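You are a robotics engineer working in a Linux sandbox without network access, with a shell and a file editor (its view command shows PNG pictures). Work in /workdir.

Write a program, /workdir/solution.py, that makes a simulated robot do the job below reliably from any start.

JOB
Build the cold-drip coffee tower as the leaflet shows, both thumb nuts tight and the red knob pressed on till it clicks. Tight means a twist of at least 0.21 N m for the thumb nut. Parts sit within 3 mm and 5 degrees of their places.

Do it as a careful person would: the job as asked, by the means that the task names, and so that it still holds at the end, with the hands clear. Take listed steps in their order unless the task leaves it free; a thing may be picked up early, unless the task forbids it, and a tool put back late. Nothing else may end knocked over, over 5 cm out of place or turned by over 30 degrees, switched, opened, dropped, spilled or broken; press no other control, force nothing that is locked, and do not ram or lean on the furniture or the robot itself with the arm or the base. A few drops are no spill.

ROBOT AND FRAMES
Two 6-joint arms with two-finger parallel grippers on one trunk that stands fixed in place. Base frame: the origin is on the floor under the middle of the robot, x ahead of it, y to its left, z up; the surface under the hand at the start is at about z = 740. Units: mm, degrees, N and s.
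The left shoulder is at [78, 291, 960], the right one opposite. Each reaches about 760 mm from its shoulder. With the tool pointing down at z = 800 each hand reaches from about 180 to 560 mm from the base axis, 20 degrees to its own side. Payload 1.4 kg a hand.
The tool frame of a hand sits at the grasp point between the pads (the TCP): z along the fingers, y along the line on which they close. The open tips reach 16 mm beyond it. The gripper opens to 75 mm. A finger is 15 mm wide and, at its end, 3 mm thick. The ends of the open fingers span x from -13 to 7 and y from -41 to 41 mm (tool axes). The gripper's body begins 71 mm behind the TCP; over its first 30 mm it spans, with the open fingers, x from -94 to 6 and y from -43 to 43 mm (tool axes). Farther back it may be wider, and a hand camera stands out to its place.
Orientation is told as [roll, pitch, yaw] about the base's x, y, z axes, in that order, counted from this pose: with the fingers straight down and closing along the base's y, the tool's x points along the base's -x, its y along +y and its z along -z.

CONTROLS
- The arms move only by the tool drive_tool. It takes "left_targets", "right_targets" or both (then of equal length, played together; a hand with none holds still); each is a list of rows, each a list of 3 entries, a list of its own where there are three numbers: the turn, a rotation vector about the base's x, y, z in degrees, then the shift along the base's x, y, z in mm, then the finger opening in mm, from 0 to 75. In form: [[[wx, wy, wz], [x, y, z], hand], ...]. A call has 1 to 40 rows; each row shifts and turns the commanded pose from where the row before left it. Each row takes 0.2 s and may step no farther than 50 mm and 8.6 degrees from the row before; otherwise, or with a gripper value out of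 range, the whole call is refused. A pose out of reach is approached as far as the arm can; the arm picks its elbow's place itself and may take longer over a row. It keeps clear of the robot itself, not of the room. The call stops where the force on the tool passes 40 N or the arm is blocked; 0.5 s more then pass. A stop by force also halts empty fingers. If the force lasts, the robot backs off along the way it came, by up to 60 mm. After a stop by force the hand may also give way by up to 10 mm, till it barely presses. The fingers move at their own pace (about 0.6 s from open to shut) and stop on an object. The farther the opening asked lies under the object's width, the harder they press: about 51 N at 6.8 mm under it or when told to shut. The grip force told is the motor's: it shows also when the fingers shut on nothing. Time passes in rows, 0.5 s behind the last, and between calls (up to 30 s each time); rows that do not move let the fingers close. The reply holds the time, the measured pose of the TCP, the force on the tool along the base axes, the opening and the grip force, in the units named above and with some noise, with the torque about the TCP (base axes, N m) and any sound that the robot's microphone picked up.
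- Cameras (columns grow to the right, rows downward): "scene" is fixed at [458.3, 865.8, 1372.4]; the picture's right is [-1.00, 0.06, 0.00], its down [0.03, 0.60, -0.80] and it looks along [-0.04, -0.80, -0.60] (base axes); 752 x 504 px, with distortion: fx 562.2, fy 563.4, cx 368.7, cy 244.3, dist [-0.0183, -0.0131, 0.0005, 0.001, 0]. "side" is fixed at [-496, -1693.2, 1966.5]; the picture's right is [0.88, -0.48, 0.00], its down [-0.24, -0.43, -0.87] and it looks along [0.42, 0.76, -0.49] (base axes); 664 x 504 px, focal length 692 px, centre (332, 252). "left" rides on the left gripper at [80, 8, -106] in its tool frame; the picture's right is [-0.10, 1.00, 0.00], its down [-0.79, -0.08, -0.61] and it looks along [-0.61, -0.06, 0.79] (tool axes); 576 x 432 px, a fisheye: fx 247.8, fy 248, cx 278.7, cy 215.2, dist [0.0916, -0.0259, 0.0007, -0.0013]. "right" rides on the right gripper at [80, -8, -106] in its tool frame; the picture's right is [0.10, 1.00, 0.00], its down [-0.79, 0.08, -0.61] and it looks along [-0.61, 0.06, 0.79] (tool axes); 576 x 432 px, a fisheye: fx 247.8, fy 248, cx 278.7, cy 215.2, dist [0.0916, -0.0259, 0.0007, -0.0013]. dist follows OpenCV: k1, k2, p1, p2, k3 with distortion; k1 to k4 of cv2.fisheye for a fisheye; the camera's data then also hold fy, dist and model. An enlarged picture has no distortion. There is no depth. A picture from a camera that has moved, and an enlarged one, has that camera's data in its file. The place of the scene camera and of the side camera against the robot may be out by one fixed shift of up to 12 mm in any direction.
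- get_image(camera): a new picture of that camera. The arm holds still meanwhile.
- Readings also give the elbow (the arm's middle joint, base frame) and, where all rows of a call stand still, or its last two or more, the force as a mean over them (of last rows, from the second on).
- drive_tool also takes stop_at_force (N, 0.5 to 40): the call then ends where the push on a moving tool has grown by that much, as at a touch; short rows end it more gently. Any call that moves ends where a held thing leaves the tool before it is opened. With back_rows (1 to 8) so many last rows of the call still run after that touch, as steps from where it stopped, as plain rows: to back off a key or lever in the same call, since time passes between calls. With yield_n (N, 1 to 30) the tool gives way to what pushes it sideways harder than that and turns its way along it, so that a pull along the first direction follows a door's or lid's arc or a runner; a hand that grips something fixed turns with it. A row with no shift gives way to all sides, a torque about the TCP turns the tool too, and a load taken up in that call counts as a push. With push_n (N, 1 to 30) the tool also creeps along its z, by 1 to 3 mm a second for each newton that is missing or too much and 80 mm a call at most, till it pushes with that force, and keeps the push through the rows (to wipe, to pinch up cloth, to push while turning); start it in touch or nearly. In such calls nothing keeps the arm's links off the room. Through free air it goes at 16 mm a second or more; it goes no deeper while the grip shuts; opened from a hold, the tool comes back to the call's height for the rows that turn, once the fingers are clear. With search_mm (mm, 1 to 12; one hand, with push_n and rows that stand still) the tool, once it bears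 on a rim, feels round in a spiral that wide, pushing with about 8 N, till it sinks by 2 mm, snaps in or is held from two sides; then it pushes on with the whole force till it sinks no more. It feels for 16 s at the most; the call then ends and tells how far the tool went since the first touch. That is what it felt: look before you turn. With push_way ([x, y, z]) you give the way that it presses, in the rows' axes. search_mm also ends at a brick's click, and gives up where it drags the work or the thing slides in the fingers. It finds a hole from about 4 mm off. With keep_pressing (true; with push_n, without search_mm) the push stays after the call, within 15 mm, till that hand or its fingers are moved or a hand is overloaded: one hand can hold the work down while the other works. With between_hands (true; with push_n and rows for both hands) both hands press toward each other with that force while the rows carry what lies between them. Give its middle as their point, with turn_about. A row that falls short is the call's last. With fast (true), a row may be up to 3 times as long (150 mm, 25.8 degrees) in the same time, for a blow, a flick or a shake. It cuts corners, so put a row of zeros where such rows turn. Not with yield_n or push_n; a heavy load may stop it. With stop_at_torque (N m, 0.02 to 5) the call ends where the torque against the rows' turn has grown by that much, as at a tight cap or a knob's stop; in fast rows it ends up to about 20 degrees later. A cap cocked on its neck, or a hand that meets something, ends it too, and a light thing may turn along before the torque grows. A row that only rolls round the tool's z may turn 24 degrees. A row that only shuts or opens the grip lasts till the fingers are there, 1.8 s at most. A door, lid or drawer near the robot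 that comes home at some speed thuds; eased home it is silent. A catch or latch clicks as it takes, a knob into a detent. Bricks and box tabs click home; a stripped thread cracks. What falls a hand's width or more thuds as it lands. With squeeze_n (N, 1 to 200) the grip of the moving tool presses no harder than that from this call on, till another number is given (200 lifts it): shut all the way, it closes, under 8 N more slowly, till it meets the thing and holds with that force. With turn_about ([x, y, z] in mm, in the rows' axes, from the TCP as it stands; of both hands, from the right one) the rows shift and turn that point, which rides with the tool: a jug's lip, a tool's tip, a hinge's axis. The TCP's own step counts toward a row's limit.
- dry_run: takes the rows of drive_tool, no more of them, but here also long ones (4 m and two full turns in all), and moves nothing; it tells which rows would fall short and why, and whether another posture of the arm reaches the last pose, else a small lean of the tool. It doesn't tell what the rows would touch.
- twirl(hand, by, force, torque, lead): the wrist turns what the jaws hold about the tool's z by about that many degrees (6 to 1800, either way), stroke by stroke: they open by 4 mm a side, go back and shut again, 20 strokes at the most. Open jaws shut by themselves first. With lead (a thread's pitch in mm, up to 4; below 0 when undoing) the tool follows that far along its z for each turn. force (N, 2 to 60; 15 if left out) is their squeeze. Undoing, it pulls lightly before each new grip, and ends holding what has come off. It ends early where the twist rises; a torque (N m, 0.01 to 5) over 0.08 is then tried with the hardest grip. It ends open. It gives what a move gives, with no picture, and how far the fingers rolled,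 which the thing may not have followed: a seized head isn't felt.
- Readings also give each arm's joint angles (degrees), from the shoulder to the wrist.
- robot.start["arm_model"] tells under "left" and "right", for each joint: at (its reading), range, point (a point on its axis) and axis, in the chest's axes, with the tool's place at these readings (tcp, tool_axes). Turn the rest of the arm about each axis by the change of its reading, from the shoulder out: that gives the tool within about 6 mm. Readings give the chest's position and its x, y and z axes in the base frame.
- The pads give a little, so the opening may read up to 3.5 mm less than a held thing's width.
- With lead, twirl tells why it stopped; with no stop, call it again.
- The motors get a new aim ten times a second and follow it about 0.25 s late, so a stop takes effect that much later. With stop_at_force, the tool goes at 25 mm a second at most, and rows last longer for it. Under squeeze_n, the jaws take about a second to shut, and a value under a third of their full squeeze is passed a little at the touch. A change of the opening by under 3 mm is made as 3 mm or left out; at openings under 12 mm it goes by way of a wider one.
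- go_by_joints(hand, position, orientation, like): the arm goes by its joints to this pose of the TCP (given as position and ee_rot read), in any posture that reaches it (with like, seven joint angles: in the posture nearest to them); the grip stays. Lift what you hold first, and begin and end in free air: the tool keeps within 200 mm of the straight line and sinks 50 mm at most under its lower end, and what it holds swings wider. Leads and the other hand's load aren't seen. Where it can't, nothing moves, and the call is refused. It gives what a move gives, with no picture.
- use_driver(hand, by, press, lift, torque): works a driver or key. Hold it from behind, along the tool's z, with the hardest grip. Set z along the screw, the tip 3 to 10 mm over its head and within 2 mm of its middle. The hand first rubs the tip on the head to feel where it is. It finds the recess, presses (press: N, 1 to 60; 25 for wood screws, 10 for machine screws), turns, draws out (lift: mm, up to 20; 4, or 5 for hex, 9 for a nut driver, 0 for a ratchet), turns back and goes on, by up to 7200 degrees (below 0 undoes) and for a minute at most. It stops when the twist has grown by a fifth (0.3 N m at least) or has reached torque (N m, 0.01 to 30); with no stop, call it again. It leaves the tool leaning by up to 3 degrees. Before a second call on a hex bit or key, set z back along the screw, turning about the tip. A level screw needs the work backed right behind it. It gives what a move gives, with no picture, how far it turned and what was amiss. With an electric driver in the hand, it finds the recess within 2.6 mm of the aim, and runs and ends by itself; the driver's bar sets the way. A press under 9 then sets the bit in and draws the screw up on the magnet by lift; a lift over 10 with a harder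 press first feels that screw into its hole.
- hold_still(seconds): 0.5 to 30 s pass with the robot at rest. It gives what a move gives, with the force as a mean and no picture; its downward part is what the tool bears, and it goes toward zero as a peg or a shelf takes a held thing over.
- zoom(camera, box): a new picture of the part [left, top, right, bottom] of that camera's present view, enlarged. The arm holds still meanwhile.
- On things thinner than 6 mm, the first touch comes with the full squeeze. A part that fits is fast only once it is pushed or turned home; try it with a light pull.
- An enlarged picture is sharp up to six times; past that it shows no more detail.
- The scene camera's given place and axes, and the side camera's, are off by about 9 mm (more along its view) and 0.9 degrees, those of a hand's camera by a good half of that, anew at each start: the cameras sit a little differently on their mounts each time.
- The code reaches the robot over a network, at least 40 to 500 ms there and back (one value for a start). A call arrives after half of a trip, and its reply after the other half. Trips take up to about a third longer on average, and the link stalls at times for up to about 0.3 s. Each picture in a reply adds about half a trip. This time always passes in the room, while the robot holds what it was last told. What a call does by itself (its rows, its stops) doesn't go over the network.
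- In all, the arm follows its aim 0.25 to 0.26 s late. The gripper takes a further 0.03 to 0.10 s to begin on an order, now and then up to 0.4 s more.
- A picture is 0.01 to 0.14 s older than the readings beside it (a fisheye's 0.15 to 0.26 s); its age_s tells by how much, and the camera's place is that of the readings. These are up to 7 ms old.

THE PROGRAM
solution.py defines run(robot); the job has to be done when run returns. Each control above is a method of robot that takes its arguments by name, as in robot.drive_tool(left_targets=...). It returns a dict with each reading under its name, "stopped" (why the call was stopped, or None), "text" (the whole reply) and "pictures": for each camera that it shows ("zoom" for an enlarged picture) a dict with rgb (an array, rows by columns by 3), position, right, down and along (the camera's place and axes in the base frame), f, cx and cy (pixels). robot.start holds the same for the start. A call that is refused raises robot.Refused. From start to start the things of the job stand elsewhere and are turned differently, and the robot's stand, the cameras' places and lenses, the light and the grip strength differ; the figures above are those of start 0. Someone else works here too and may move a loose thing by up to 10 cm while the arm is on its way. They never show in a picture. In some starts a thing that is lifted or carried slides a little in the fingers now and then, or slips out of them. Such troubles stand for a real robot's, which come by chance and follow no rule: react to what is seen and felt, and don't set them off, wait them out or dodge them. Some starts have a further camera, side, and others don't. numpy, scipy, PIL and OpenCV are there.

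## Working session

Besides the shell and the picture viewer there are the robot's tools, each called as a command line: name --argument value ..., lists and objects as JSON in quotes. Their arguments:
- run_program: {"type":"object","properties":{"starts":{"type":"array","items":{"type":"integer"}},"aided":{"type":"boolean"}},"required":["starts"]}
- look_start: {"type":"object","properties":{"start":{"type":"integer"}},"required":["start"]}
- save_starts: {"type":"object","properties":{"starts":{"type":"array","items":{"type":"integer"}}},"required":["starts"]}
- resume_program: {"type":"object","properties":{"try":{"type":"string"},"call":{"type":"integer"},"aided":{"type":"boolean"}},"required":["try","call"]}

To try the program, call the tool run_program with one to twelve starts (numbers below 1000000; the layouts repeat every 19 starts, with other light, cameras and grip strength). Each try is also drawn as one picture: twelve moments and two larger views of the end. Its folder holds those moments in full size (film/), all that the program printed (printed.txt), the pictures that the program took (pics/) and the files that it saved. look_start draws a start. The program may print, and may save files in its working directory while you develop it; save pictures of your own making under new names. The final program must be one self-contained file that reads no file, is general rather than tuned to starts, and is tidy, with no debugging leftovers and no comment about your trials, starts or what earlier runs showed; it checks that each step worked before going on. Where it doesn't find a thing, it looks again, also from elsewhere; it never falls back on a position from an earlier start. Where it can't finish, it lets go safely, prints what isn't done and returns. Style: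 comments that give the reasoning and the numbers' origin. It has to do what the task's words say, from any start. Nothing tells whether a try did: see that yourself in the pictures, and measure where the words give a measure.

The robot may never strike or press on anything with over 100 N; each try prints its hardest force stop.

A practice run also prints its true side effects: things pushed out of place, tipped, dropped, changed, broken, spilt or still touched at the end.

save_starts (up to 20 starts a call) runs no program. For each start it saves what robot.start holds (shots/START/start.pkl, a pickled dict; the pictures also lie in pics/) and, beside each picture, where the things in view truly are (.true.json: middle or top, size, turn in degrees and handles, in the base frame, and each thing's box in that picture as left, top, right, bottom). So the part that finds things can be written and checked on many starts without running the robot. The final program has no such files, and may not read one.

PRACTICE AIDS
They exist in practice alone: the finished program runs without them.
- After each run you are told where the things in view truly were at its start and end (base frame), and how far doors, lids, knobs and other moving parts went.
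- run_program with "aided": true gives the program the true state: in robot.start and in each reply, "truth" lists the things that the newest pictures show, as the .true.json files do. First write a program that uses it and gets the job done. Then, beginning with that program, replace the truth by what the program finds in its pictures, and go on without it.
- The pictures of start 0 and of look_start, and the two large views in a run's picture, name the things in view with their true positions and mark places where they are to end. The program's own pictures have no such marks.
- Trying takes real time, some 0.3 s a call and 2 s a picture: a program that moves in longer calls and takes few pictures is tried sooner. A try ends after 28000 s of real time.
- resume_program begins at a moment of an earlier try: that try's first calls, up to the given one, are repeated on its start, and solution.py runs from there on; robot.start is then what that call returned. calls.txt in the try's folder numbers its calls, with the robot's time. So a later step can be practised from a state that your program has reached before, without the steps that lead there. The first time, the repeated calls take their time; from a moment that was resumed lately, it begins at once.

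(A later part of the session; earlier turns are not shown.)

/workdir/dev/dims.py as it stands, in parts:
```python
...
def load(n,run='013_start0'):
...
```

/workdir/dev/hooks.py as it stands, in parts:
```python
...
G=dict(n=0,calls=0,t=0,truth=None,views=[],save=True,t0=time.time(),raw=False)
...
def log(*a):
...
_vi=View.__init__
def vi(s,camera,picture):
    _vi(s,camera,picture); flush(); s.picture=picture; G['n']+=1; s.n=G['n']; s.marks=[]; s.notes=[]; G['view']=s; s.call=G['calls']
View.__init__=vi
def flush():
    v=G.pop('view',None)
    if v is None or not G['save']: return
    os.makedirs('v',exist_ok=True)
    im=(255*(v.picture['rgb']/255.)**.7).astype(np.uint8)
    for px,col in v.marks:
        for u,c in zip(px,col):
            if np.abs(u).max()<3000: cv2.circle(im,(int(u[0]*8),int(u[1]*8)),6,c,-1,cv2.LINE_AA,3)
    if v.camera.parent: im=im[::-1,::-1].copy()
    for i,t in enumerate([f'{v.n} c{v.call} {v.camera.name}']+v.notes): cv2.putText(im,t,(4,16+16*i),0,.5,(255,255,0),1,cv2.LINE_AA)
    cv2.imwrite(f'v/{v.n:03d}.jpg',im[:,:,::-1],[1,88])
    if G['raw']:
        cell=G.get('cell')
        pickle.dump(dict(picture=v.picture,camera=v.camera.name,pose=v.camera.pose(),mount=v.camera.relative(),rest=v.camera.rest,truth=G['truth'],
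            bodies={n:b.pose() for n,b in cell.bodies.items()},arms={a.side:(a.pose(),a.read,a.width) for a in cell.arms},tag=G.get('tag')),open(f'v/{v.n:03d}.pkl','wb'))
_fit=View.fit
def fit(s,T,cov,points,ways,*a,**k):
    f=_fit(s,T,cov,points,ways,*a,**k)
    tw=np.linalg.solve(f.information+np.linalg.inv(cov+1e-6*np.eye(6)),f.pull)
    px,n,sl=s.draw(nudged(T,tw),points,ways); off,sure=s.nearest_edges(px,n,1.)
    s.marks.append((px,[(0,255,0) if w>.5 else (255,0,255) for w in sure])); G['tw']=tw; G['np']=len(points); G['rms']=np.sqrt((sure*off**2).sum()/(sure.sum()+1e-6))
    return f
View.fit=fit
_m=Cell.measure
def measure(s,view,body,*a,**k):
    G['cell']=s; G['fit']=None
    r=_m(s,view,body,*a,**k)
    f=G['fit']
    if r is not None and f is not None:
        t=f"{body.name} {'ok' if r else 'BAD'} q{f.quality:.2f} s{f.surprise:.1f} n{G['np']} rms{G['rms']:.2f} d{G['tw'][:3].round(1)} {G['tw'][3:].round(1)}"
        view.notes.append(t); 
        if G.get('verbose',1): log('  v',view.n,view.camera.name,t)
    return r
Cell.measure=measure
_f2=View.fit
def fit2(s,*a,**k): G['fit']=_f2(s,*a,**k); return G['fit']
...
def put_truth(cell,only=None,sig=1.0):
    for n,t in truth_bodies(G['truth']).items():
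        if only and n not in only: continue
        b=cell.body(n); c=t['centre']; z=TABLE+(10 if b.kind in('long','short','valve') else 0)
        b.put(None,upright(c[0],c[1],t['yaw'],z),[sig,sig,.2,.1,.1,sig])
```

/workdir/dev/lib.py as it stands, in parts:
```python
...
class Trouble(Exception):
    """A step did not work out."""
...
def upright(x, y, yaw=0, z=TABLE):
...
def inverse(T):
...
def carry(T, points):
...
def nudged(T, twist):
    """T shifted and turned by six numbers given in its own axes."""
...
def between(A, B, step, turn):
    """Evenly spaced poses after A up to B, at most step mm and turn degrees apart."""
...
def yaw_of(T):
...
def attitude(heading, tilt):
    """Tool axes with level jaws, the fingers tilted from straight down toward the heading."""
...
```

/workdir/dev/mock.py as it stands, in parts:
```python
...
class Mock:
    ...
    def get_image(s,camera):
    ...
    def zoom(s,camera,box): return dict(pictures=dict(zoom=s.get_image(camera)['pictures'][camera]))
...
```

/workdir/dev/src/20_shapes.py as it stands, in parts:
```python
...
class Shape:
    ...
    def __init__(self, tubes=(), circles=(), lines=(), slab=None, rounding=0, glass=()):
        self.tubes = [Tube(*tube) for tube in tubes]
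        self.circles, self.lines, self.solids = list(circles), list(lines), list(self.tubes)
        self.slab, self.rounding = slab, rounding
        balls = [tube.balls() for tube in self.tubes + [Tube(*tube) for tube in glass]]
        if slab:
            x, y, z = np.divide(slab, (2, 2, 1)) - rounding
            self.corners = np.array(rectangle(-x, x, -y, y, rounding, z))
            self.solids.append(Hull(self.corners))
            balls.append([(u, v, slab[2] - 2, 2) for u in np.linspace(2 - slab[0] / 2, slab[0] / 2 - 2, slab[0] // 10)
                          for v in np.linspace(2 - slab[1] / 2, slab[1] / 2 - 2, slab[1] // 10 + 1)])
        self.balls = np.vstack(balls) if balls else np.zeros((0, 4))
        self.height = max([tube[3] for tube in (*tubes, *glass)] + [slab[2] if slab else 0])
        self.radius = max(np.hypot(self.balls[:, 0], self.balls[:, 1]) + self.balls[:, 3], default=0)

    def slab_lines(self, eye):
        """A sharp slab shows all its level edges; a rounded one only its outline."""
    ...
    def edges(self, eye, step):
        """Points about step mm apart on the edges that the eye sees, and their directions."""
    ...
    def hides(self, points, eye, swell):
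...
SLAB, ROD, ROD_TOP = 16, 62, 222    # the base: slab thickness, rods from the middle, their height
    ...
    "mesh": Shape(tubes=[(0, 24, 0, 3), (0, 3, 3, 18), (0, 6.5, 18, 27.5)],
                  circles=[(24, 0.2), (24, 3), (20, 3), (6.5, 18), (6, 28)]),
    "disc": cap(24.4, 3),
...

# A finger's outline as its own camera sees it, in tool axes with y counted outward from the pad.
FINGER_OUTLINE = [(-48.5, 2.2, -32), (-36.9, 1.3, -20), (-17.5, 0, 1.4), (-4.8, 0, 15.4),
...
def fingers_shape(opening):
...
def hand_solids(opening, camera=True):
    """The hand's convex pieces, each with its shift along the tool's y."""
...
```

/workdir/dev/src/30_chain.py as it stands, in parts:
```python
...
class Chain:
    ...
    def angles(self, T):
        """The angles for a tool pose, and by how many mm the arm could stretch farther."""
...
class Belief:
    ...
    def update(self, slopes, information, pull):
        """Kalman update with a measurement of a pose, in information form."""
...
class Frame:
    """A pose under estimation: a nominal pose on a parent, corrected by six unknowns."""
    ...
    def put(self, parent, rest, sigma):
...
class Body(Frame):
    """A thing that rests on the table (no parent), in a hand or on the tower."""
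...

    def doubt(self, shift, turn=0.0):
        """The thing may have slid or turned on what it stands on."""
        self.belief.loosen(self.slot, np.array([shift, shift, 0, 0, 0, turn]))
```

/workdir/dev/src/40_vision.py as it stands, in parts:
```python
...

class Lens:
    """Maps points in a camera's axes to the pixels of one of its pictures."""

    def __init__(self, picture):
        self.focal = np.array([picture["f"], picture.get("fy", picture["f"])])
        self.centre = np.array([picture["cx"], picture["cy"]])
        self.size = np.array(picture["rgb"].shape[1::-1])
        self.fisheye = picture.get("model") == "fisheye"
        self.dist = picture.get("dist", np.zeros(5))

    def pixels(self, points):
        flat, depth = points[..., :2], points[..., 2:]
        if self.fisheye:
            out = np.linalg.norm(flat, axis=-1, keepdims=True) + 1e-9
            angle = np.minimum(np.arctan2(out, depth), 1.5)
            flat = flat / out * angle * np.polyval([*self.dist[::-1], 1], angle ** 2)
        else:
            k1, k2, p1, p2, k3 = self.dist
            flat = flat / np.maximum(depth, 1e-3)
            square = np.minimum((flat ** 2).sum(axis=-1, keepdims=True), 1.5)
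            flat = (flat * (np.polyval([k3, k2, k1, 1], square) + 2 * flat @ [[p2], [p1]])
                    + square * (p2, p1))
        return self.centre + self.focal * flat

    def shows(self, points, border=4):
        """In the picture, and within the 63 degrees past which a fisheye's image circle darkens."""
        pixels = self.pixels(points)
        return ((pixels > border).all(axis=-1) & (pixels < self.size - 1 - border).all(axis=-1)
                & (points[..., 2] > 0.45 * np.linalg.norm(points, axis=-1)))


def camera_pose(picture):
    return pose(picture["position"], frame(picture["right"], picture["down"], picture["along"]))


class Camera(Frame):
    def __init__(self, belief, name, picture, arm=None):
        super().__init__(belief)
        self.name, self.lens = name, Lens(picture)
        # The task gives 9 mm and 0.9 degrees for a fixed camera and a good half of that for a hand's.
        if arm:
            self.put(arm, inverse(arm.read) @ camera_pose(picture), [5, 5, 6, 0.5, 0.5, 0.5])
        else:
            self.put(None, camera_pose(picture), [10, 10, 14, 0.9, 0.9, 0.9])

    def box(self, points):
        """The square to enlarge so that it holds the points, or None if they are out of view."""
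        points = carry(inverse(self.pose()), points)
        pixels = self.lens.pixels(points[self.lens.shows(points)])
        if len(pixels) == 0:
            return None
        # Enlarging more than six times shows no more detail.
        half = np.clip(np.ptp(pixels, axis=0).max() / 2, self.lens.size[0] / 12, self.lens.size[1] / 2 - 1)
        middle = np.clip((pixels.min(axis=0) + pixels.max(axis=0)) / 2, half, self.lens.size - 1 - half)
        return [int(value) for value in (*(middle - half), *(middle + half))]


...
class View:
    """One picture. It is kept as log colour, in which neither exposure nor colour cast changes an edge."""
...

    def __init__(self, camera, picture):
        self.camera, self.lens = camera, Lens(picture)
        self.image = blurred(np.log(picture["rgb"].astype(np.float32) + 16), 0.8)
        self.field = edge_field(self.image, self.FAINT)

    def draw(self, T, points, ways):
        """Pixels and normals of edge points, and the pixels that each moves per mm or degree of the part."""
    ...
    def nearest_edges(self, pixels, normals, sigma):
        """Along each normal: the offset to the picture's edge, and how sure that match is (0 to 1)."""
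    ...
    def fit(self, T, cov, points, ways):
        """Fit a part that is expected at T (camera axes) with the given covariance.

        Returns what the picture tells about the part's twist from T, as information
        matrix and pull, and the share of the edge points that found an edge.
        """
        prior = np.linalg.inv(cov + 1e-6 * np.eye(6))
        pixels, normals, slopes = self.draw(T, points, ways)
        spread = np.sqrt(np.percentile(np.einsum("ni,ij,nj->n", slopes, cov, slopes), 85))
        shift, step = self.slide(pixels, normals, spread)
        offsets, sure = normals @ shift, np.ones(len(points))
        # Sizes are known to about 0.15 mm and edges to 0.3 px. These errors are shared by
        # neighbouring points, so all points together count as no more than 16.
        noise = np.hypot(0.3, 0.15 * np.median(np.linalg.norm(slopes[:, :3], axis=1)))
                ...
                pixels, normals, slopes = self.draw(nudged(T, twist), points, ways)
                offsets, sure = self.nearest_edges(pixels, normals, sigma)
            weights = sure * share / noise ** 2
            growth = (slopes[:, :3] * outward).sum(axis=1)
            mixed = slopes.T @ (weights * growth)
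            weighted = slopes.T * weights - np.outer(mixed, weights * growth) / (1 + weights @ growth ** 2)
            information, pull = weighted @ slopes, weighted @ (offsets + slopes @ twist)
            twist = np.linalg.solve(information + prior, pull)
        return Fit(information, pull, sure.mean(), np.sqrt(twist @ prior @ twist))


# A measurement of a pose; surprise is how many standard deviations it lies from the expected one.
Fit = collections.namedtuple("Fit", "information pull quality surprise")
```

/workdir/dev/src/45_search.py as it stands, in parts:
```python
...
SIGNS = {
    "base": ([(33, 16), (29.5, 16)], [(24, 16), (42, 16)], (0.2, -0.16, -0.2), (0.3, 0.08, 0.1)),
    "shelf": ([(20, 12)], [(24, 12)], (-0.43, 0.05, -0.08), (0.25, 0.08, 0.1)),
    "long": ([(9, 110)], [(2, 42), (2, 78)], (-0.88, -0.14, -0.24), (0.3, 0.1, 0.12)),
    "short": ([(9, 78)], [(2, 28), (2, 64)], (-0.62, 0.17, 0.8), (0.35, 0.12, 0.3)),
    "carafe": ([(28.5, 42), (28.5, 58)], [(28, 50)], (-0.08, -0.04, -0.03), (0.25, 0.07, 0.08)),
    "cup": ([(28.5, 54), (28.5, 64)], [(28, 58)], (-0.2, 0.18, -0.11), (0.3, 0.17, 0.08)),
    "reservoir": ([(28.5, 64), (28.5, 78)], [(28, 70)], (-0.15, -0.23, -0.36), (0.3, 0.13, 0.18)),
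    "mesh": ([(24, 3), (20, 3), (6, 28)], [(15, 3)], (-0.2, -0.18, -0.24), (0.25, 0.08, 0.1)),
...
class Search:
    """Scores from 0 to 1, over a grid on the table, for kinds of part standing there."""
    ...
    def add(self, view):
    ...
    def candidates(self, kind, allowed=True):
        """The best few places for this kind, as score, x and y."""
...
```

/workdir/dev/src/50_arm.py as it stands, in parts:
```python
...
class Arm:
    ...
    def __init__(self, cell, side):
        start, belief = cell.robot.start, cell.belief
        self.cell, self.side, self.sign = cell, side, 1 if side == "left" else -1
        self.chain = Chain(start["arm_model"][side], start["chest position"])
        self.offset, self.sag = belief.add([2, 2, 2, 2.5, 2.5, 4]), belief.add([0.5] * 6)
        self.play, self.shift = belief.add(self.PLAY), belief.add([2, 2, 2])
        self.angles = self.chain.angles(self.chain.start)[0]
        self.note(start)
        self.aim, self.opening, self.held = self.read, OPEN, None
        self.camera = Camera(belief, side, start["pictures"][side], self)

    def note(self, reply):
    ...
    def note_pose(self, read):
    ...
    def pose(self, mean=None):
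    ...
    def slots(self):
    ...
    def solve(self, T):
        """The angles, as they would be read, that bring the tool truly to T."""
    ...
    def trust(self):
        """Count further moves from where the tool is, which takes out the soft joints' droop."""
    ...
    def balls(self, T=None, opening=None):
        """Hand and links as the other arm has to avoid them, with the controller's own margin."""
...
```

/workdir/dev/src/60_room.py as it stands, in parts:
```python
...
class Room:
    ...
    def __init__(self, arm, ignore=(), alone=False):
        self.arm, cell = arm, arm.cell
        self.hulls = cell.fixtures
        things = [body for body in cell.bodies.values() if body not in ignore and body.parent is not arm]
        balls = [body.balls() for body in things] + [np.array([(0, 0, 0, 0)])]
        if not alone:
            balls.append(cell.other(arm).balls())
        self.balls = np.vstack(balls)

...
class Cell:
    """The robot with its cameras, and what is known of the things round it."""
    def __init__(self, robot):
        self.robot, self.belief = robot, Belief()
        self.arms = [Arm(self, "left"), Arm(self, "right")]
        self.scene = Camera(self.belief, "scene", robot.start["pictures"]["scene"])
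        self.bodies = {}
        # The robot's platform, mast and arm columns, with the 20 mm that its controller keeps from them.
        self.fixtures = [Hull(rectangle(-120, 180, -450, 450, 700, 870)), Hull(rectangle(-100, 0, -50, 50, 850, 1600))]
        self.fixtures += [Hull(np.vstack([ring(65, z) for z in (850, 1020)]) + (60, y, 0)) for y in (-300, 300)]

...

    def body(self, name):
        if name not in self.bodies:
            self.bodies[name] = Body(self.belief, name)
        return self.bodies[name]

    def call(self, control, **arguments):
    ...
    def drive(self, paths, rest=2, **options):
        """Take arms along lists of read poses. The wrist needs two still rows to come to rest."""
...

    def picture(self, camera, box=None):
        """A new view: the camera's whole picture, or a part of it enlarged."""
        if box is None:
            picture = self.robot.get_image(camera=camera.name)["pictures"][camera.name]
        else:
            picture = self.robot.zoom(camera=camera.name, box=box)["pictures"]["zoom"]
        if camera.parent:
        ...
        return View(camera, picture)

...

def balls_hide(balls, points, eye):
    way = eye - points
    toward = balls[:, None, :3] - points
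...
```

View /workdir/pics/m.png

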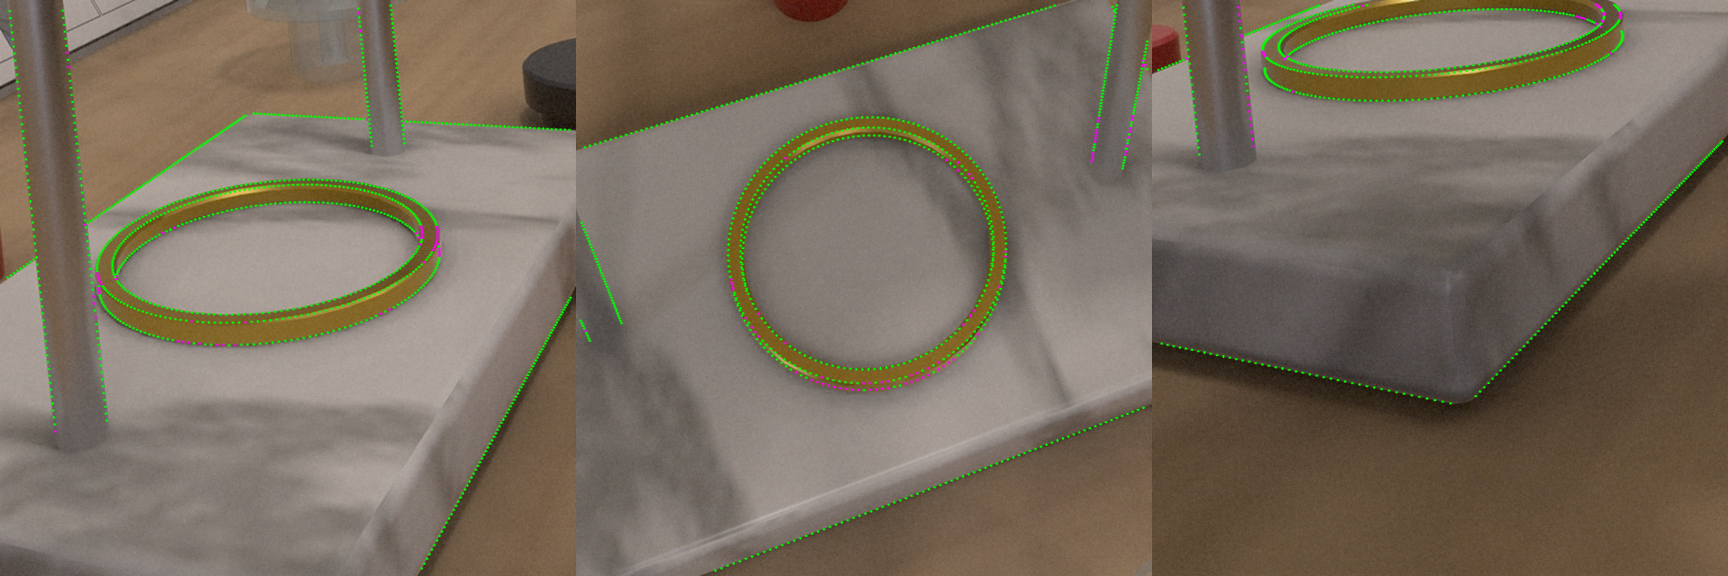

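```bash
cd /workdir && python3 - <<'E'
import re
s=open('dev/src/60_room.py').read()
s=s.replace("things = [body for body in cell.bodies.values() if body not in ignore","things = [body for body in cell.things() if body not in ignore")
s=s.replace('''        self.scene = Camera(self.belief, "scene", robot.start["pictures"]["scene"])
        self.bodies = {}
''','''        self.bodies = {name: Body(self.belief, name) for name in ("leaflet", "rack", "base", *STEPS)}
''')
s=s.replace('''    def body(self, name):
        if name not in self.bodies:
            self.bodies[name] = Body(self.belief, name)
        return self.bodies[name]
''','''    def things(self):
        """The bodies whose place is known."""
        return [body for body in self.bodies.values() if body.rest is not None]
''')
a=s.index("    def picture(self"); b=s.index("def balls_hide")
s=s[:a]+'''    def picture(self, arm, box=None):
        """A new view by the arm's camera: its whole picture, or a part of it enlarged."""
        if box is None:
            picture = self.robot.get_image(camera=arm.side)["pictures"][arm.side]
        else:
            picture = self.robot.zoom(camera=arm.side, box=box)["pictures"]["zoom"]
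        arm.note_pose(camera_pose(picture) @ inverse(arm.camera.rest))
        return View(arm.camera, picture, {each: each.read for each in self.arms})

    def closeup(self, arm, points):
        box = arm.camera.box(points)
        return self.picture(arm, box) if box else None

    def recall(self, reads):
        """Think of the arms as standing where they did for an earlier view."""
        for arm, read in reads.items():
            arm.note_pose(read)

    def hidden(self, points, eye, owner, but=None):
        """Which points something hides from the owner's camera. Solids are swollen, as their places are unsure."""
        solids = [(body.shape, body.pose(), 0.8) for body in self.things() if body is not but
                  and balls_hide(np.r_[body.middle(), body.shape.extent][None], points, eye).any()]
        solids.append((self.fixtures[0], np.eye(4), -10))
        hidden = np.zeros(len(points), bool)
        for arm in self.arms:
            T, foreign = arm.pose(), arm is not owner
            if balls_hide(np.r_[carry(T, (-20, 0, -80)), 150][None], points, eye).any():
                solids += [(hull, T @ pose((0, y, 0)), 1 + 2 * foreign) for hull, y in hand_solids(arm.width, foreign)]
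            if foreign:
                hidden |= balls_hide(arm.chain.balls(arm.chain.angles(T)[0]), points, eye)
        for solid, T, swell in solids:
            back = inverse(T)
            hidden |= solid.hides(carry(back, points), carry(back, eye), swell)
        return hidden

    def compare(self, view, body):
        """Fit the body in the view. Returns None if too little of it can show there."""
        def seen(mean):
            return inverse(view.camera.pose(mean)) @ body.pose(mean)

        T, owner = seen(self.belief.mean), view.camera.parent
        eye = inverse(T)[:3, 3]
        step = np.clip(5 * np.linalg.norm(eye) / view.lens.focal[0], 1, 4)      # points about 5 pixels apart
        points, ways = body.shape.edges(eye, step)
        keep = view.lens.shows(carry(T, points))
        if keep.any() and body is not owner.fingers:
            keep[keep] = ~self.hidden(carry(body.pose(), points[keep]), view.camera.pose()[:3, 3], owner, body)
        if keep.sum() < 15:
            return None
        slopes = self.belief.slopes(seen, np.union1d(view.camera.slots(), body.slots()))
        return Fit(*view.fit(T, slopes @ self.belief.cov @ slopes.T, points[keep], ways[keep]), slopes, keep.mean())

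    def measure(self, view, body, least=0.6, most=5.0):
        """Let the belief take the body's fit in the view, if that is good and credible."""
        fit = self.compare(view, body) if view else None
        if fit is None or fit.quality < least or fit.surprise > most:
            return False
        self.belief.update(fit.slopes, fit.information, fit.pull)
        return True


'''+s[b:]
open('dev/src/60_room.py','w').write(s)

s=open('dev/src/40_vision.py').read()
a=s.index("class Camera(Frame):"); b=s.index("    def box(self")
s=s[:a]+'''class Camera(Frame):
    """A hand's camera. Its mount is off by a good half of a fixed camera's 9 mm and 0.9 degrees."""

    def __init__(self, arm, picture):
        super().__init__(arm.cell.belief)
        self.lens = Lens(picture)
        self.put(arm, inverse(arm.read) @ camera_pose(picture), [4, 4, 4, 0.35, 0.35, 0.35])

'''+s[b:]
s=s.replace('''    def __init__(self, camera, picture):
        self.camera, self.lens = camera, Lens(picture)''','''    def __init__(self, camera, picture, reads):
        self.camera, self.lens, self.reads = camera, Lens(picture), reads''')
s=s.replace('''        Returns what the picture tells about the part's twist from T, as information
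        matrix and pull, and the share of the edge points that found an edge.
''','''        Returns what the picture tells about the part's twist from T, as information matrix
        and pull; then the fit's quality and surprise.
''')
s=s.replace("return Fit(information, pull, sure.mean(), np.sqrt(twist @ prior @ twist))","return information, pull, sure.mean(), np.sqrt(twist @ prior @ twist)")
s=s.replace('''# A measurement of a pose; surprise is how many standard deviations it lies from the expected one.
Fit = collections.namedtuple("Fit", "information pull quality surprise")''','''# A measurement of a pose. Quality is the share of the drawn edges that found an edge, surprise
# how many standard deviations it lies from the expected pose, and share how much of it is in view.
Fit = collections.namedtuple("Fit", "information pull quality surprise slopes share")''')
a=s.index("class Lens"); b=s.index("def camera_pose")
s=s[:a]+'''class Lens:
    """Maps points in a camera's axes to the pixels of a fisheye picture or of an enlarged, undistorted one."""

    def __init__(self, picture):
        self.focal = np.array([picture["f"], picture.get("fy", picture["f"])])
        self.centre = np.array([picture["cx"], picture["cy"]])
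        self.size = np.array(picture["rgb"].shape[1::-1])
        self.dist = picture["dist"] if picture.get("model") == "fisheye" else None

    def pixels(self, points):
        flat, depth = points[..., :2], points[..., 2:]
        if self.dist is None:
            return self.centre + self.focal * np.clip(flat / np.maximum(depth, 1e-3), -5, 5)
        out = np.linalg.norm(flat, axis=-1, keepdims=True) + 1e-9
        angle = np.minimum(np.arctan2(out, depth), 1.5)
        return self.centre + self.focal * flat / out * angle * np.polyval([*self.dist[::-1], 1], angle ** 2)

    def shows(self, points, border=4):
        """In the picture, and within the 63 degrees past which a fisheye's image circle darkens."""
        pixels = self.pixels(points)
        return ((pixels > border).all(axis=-1) & (pixels < self.size - 1 - border).all(axis=-1)
                & (points[..., 2] > 0.45 * np.linalg.norm(points, axis=-1)))


'''+s[b:]
open('dev/src/40_vision.py','w').write(s)

s=open('dev/src/50_arm.py').read()
s=s.replace('''        self.camera = Camera(belief, side, start["pictures"][side], self)
''','''        self.camera = Camera(self, start["pictures"][side])
        self.fingers = Frame(belief)
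        self.fingers.put(self, np.eye(4), [0.1, 0.1, 0.1, 0.05, 0.05, 0.05])
''')
open('dev/src/50_arm.py','w').write(s)

s=open('dev/src/30_chain.py').read()
s=s.replace('''    def doubt(self''','''    def middle(self):
        return carry(self.pose(), (0, 0, self.shape.height / 2))

    def doubt(self''')
open('dev/src/30_chain.py','w').write(s)

s=open('dev/src/20_shapes.py').read()
s=s.replace('''self.balls[:, 3], default=0)
''','''self.balls[:, 3], default=0)
        self.extent = np.hypot(self.radius, self.height / 2) + 2
''')
s=s.replace('''# A finger's outline''','''# The leaflet's order, with each part's place on the base: x along the rods' line, and the height of its foot.
STEPS = {"long 2": (ROD, 16), "long 1": (-ROD, 16), "carafe": (0, 16), "shelf 1": (0, 116), "cup": (0, 102),
         "mesh": (0, 131), "short 2": (ROD, 128), "short 1": (-ROD, 128), "disc": (0, 161), "shelf 2": (0, 198),
         "collar": (0, 203), "nut 1": (ROD, 210), "nut 2": (-ROD, 210), "reservoir": (0, 196), "valve": (0, 200),
         "lid": (0, 267), "knob": (0, 290)}

# A finger's outline''')
open('dev/src/20_shapes.py','w').write(s)

s=open('dev/src/45_search.py').read()
s=s.replace('"base": ([(33, 16), (29.5, 16)]','"base": ([(32.5, 18), (29.6, 18)]').replace('[(28.5, 42), (28.5, 58)]','[(28.4, 40), (28.4, 58)]').replace('[(28.5, 54), (28.5, 64)]','[(28.4, 54), (28.4, 64)]').replace('[(28.5, 64), (28.5, 78)]','[(28.4, 64), (28.4, 76)]').replace('([(20, 12)], [(24, 12)]','([(19.7, 12)], [(24, 12)]').replace('(6, 28)]','(6.3, 28)]').replace('([(9, 78)]','([(9, 80)]')
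open('dev/src/45_search.py','w').write(s)

s=open('dev/hooks.py').read()
s=s.replace("def vi(s,camera,picture):\n    _vi(s,camera,picture);","def vi(s,camera,picture,reads):\n    _vi(s,camera,picture,reads);")
s=s.replace("v.camera.name","v.camera.parent.side").replace("view.camera.name","view.camera.parent.side")
s=s.replace("for n,b in cell.bodies.items()}","for n,b in cell.bodies.items() if b.rest is not None}")
a=s.index("_fit=View.fit"); b=s.index("NAMES=")
s=s[:a]+'''_fit=View.fit
def fit(s,T,cov,points,ways,*a,**k):
    f=_fit(s,T,cov,points,ways,*a,**k)
    tw=np.linalg.solve(f[0]+np.linalg.inv(cov+1e-6*np.eye(6)),f[1])
    px,n,sl=s.draw(nudged(T,tw),points,ways); off,sure=s.nearest_edges(px,n,1.)
    s.marks.append((px,[(0,255,0) if w>.5 else (255,0,255) for w in sure])); G['tw']=tw; G['np']=len(points); G['rms']=np.sqrt((sure*off**2).sum()/(sure.sum()+1e-6)); G['fit']=f
    return f
View.fit=fit
_m=Cell.measure
def measure(s,view,body,*a,**k):
    G['cell']=s; G['fit']=None
    r=_m(s,view,body,*a,**k)
    f=G['fit']
    if f is not None:
        t=f"{getattr(body,'name','fingers')} {'ok' if r else 'BAD'} q{f[2]:.2f} s{f[3]:.1f} n{G['np']} d{G['tw'][:3].round(1)} {G['tw'][3:].round(1)}"
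        view.notes.append(t)
        if G.get('verbose',1): log('  v',view.n,view.camera.parent.side[0].upper(),t)
    return r
Cell.measure=measure
'''+s[b:]
s=s.replace("b=cell.body(n)","b=cell.bodies[n]")
open('dev/hooks.py','w').write(s)
E
cat > dev/src/65_survey.py <<'E'
# ---------------------------------------------------------------------------
# The first look round: calibrate the cameras and arms, and find everything
# ---------------------------------------------------------------------------

# Where the left hand stops (x, y, z, heading, tilt); the right one mirrors it. The fingertips
# stay 50 mm over the rods' tops, and the pictures cover the top from its front edge to the wall.
STOPS = [(280, 170, 1030, -15, 8), (390, 150, 1060, 0, 20), (370, 400, 1050, 0, 20), (270, 400, 1030, -20, 6)]
ON_TABLE = np.array([1, 1, 0.02, 0.01, 0.01, 1])    # a standing thing is free only to slide and turn


def calibrate_fingers(cell, arm):
    """Measure where the camera really sits against the fingers."""
    arm.fingers.shape = fingers_shape(arm.width)
    tips = [(x, side * (arm.width / 2 + 16), z) for x, z in ((6, 28), (0, -25)) for side in (1, -1)]
    view = cell.closeup(arm, carry(arm.pose(), tips))
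    return cell.measure(view, arm.fingers, least=0.7)


def tour(cell):
    """Take each hand round its stops. Returns per stop the whole picture and two enlarged ones."""
    stops = []
    for x, y, z, heading, tilt in STOPS:
        for arm in cell.arms:
            arm.trust()
        cell.drive({arm: between(arm.aim, pose((x, arm.sign * y, z), attitude(arm.sign * heading, tilt)), 30, 6)
                    for arm in cell.arms}, rest=3)
        for arm in cell.arms:
            middle = int(arm.camera.lens.centre[0])     # the picture's upper part is clear of the fingers
            stops.append([cell.picture(arm, box) for box in
                          (None, [middle - 175, 0, middle + 10, 185], [middle - 10, 0, middle + 175, 185])])
    return stops


def calibrate_arms(cell, stops):
    """Find the base, and learn the joints' errors from how it looks at the stops."""
    base, guesses = cell.bodies["base"], []
    for whole, *_ in stops:
        cell.recall(whole.reads)
        search = Search(["base"], 220, 680, -260, 260)
        search.add(whole)
        guesses += [(*candidate, search, whole) for candidate in search.candidates("base")[:1]]
    for _, x, y, search, first in sorted(guesses, key=lambda guess: -guess[0])[:5]:
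        cell.recall(first.reads)
        base.put(None, upright(x, y, search.heading(base.shape, x, y)), ON_TABLE * (25, 25, 1, 1, 1, 5))
        fit = cell.compare(first, base)
        if fit and fit.quality > 0.65 and fit.share > 0.5:
            break
    else:
        raise Trouble("the base is not in sight")
    # The better a stop shows the base, the sooner it comes, so that the poor ones meet a tight guess.
    for _, _, _, _, whole in [(0, 0, 0, 0, first)] + sorted(guesses, key=lambda guess: -guess[0]):
        cell.recall(whole.reads)
        cell.measure(whole, base)
E
cat > dev/rp.py <<'E'
"""replay recorded surveys"""
import sys; sys.path.insert(0,'/workdir/dev')
from hooks import *; import glob,hooks
G['save']=False
class R: pass
def setup(n,run=None):
    r=R(); r.start=pickle.load(open(f'/workdir/shots/{n}/start.pkl','rb')); cell=Cell(r); G['cell']=cell
    ds=[pickle.load(open(f,'rb')) for f in sorted(glob.glob(f'/workdir/runs/{run or "012"}_start{n}/v/*.pkl'))]
    A={a.side:a for a in cell.arms}
    def view(d):
        a=A[d['camera']]; reads={A[k]:x[1] for k,x in d['arms'].items()}; reads[a]=camera_pose(d['picture'])@inverse(a.camera.rest)
        v=View(a.camera,d['picture'],reads); v.d=d; return v
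    truth={}
    for d in ds:
        for t in d['truth']: truth[tuple(t['centre'])]=t
    return cell,[view(d) for d in ds],list(truth.values())
def prepare(n):
    cell,views,truth=setup(n)
    for v in views:
        if v.d['tag']=='fingers':
            a=v.camera.parent; cell.recall(v.reads); a.fingers.shape=fingers_shape(v.d['arms'][a.side][2]); cell.measure(v,a.fingers,least=.7)
    sv=[v for v in views if v.d['tag']!='fingers']
    stops=[]
    for v in sv:
        if v.lens.dist is not None: stops.append([v])
        else: stops[-1].append(v)
    return cell,[s for s in stops if len(s)==3],truth
if __name__=='__main__':
    os.chdir('/tmp/mock'); open('log.txt','w')
    for n in map(int,sys.argv[1:]):
        log('=====',n); cell,stops,truth=prepare(n); t=time.time(); calibrate_arms(cell,stops); b=cell.bodies['base']
        log(len(stops),b.pose()[:3,3],yaw_of(b.pose()),[(t['centre'],t['yaw']) for t in truth if 'base' in t['name']],'%.1fs'%(time.time()-t),[cell.belief.mean[a.offset] for a in cell.arms])
    print(open('log.txt').read())
E
python3 dev/build.py; mkdir -p /tmp/mock; python3 dev/rp.py 0 3 5 7 10 13 16 17 | cut -d']' -f2- | awk '/=====/{print;next} /fingers/{printf "%s %s %s|",$5,$6,$7; next} /base/{printf "%s%s %s %s|",$3,$5,$6,$7;next} {print "\n" $0}'
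```

```text
Traceback (most recent call last):
  File "/workdir/dev/rp.py", line 31, in <module>
    log('=====',n); cell,stops,truth=prepare(n); t=time.time(); calibrate_arms(cell,stops); b=cell.bodies['base']
                                     ~~~~~~~^^^
  File "/workdir/dev/rp.py", line 18, in prepare
    cell,views,truth=setup(n)
                     ~~~~~^^^
  File "/workdir/dev/rp.py", line 16, in setup
    return cell,[view(d) for d in ds],list(truth.values())
                 ~~~~^^^
  File "/workdir/dev/rp.py", line 11, in view
    a=A[d['camera']]; reads={A[k]:x[1] for k,x in d['arms'].items()}; reads[a]=camera_pose(d['picture'])@inverse(a.camera.rest)
      ~^^^^^^^^^^^^^
KeyError: 'scene'
```

```bash
cd /workdir && sed -i "s/return cell,\[view(d) for d in ds\]/return cell,[view(d) for d in ds if d['camera'] in A]/" dev/rp.py && python3 dev/rp.py 0 3 5 7 10 13 16 17 | cut -d']' -f2- | awk '/=====/{print;next} /fingers/{printf "%s %s %s|",$5,$6,$7; next} /base/{printf "%s%s %s %s|",$3,$5,$6,$7;next} {print "\n" $0}'
```

```text
 ===== 0
ok q0.98 s1.4|ok q0.99 s1.4|ok q0.98 s0.4|ok q0.97 s0.4|Rok q0.79 s2.1|Rok q0.83 s1.1|Lok q0.87 s2.3|Rok q0.86 s1.5|Lok q0.82 s2.6|Lok q0.91 s1.0|Lok q0.84 s2.1|Rok q0.85 s2.4|Rok q0.82 s1.0|
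 8 [382.81  51.75 740.  ] 89.13856194650559 [([381.0, 41.0, 852.0], -92.0)] 2.7s [array([ 1.12, -0.3 , -1.  ,  0.74,  0.31,  2.  ]), array([ 0.49,  1.41, -2.12,  0.56, -2.81,  4.65])]
 ===== 3
ok q0.97 s2.3|ok q0.97 s1.7|ok q0.99 s0.5|ok q0.99 s0.3|Rok q0.82 s1.5|Rok q0.88 s0.9|Lok q0.88 s2.3|Rok q0.93 s2.5|Lok q0.88 s1.7|Rok q0.85 s1.5|Lok q0.90 s1.2|Lok q0.88 s1.9|Rok q0.91 s1.9|
 8 [465.83  -0.41 740.  ] 40.15099756964664 [([457.0, -13.0, 852.0], -141.0)] 2.4s [array([ 1.95,  0.81, -0.63,  1.25,  0.07,  0.49]), array([ 1.82,  1.63, -2.54, -0.66,  0.66, -2.02])]
 ===== 5
ok q0.99 s2.1|ok q0.99 s1.7|ok q0.98 s0.7|ok q0.99 s1.2|Rok q0.84 s0.4|Rok q0.85 s0.5|Rok q0.85 s1.5|Lok q0.92 s0.9|Lok q0.84 s2.0|Rok q0.83 s2.0|Rok q0.87 s1.4|Lok q0.91 s0.5|Lok q0.84 s2.2|
 8 [286.57  92.15 740.  ] 9.63300847702085 [([289.0, 97.0, 852.0], 11.0)] 2.3s [array([-1.44, -0.62,  0.  , -0.37, -0.3 , -0.24]), array([-0.16, -0.48,  0.5 ,  1.23, -0.33, -1.9 ])]
 ===== 7
ok q0.97 s1.8|ok q0.98 s1.9|ok q0.98 s0.4|ok q0.99 s0.6|Rok q0.84 s1.4|Rok q0.86 s1.1|Rok q0.89 s2.4|Lok q0.85 s1.7|Lok q0.90 s3.4|Lok q0.92 s2.9|Rok q0.89 s0.9|Rok q0.78 s1.8|Lok q0.83 s3.1|
 8 [555.27  96.43 740.  ] 178.42190325105497 [([558.0, 95.0, 852.0], -1.0)] 2.5s [array([-0.63, -0.07, -0.3 ,  0.66, -0.9 , -2.04]), array([ 0.68,  1.33, -1.19,  2.22,  0.63, -2.1 ])]
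 ===== 10
ok q0.99 s1.3|ok q0.97 s1.9|ok q0.99 s1.1|ok q0.96 s0.9|Rok q0.80 s1.4|Rok q0.81 s0.7|Lok q0.82 s1.7|Rok q0.78 s2.9|Rok q0.77 s3.3|Rok q0.81 s1.7|Lok q0.87 s4.9|Lok q0.89 s2.3|Lok q0.80 s2.4|
 8 [375.31  95.55 740.  ] 99.9177023402741 [([370.0, 101.0, 852.0], -78.0)] 2.5s [array([-0.4 , -0.19, -1.91, -2.  ,  1.36,  0.24]), array([-0.16, -0.11,  0.05,  2.46,  1.92,  3.07])]
 ===== 13
ok q0.96 s1.7|ok q0.96 s1.5|ok q0.98 s0.6|ok q0.97 s1.1|Lok q0.82 s1.3|Lok q0.82 s0.8|Rok q0.73 s1.1|Lok q0.81 s3.1|Lok q0.84 s1.6|Rok q0.80 s2.8|Rok q0.80 s1.8|Rok q0.84 s4.2|Lok q0.82 s2.0|
 8 [534.17 106.81 740.  ] 20.783272837820597 [([527.0, 103.0, 852.0], 21.0)] 2.4s [array([-0.06, -0.3 , -1.57, -0.86, -0.82,  0.85]), array([ 0.44,  1.69, -3.99,  2.05,  1.41,  2.17])]
 ===== 16
ok q0.97 s2.0|ok q0.98 s1.8|ok q0.99 s0.8|ok q0.98 s1.3|Rok q0.88 s1.0|Rok q0.89 s0.7|Lok q0.86 s3.4|Rok q0.91 s1.4|Lok q0.86 s2.1|Lok q0.86 s2.3|Rok q0.88 s1.8|Rok q0.86 s1.5|Lok q0.73 s2.6|
 8 [437.82  68.85 740.  ] 83.55440076101996 [([431.0, 72.0, 852.0], -96.0)] 2.3s [array([-0.57,  1.8 , -2.37,  1.81, -0.46, -0.89]), array([-0.09,  0.75, -1.31,  0.2 ,  0.45, -4.28])]
 ===== 17
ok q1.00 s0.9|ok q0.98 s1.9|ok q0.97 s0.4|ok q0.99 s1.2|Rok q0.87 s1.2|Rok q0.88 s1.2|Rok q0.85 s2.6|Lok q0.87 s1.2|Lok q0.81 s1.2|Rok q0.89 s1.8|Lok q0.84 s1.5|Lok q0.83 s1.8|Rok q0.88 s1.3|
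 8 [ 444.67 -126.37  740.  ] 90.98148808134127 [([437.0, -130.0, 852.0], -90.0)] 2.3s [array([ 0.97,  1.33, -1.79,  2.54,  0.73,  1.93]), array([ 0.58,  0.51, -1.  , -0.98,  0.85,  2.39])]
```

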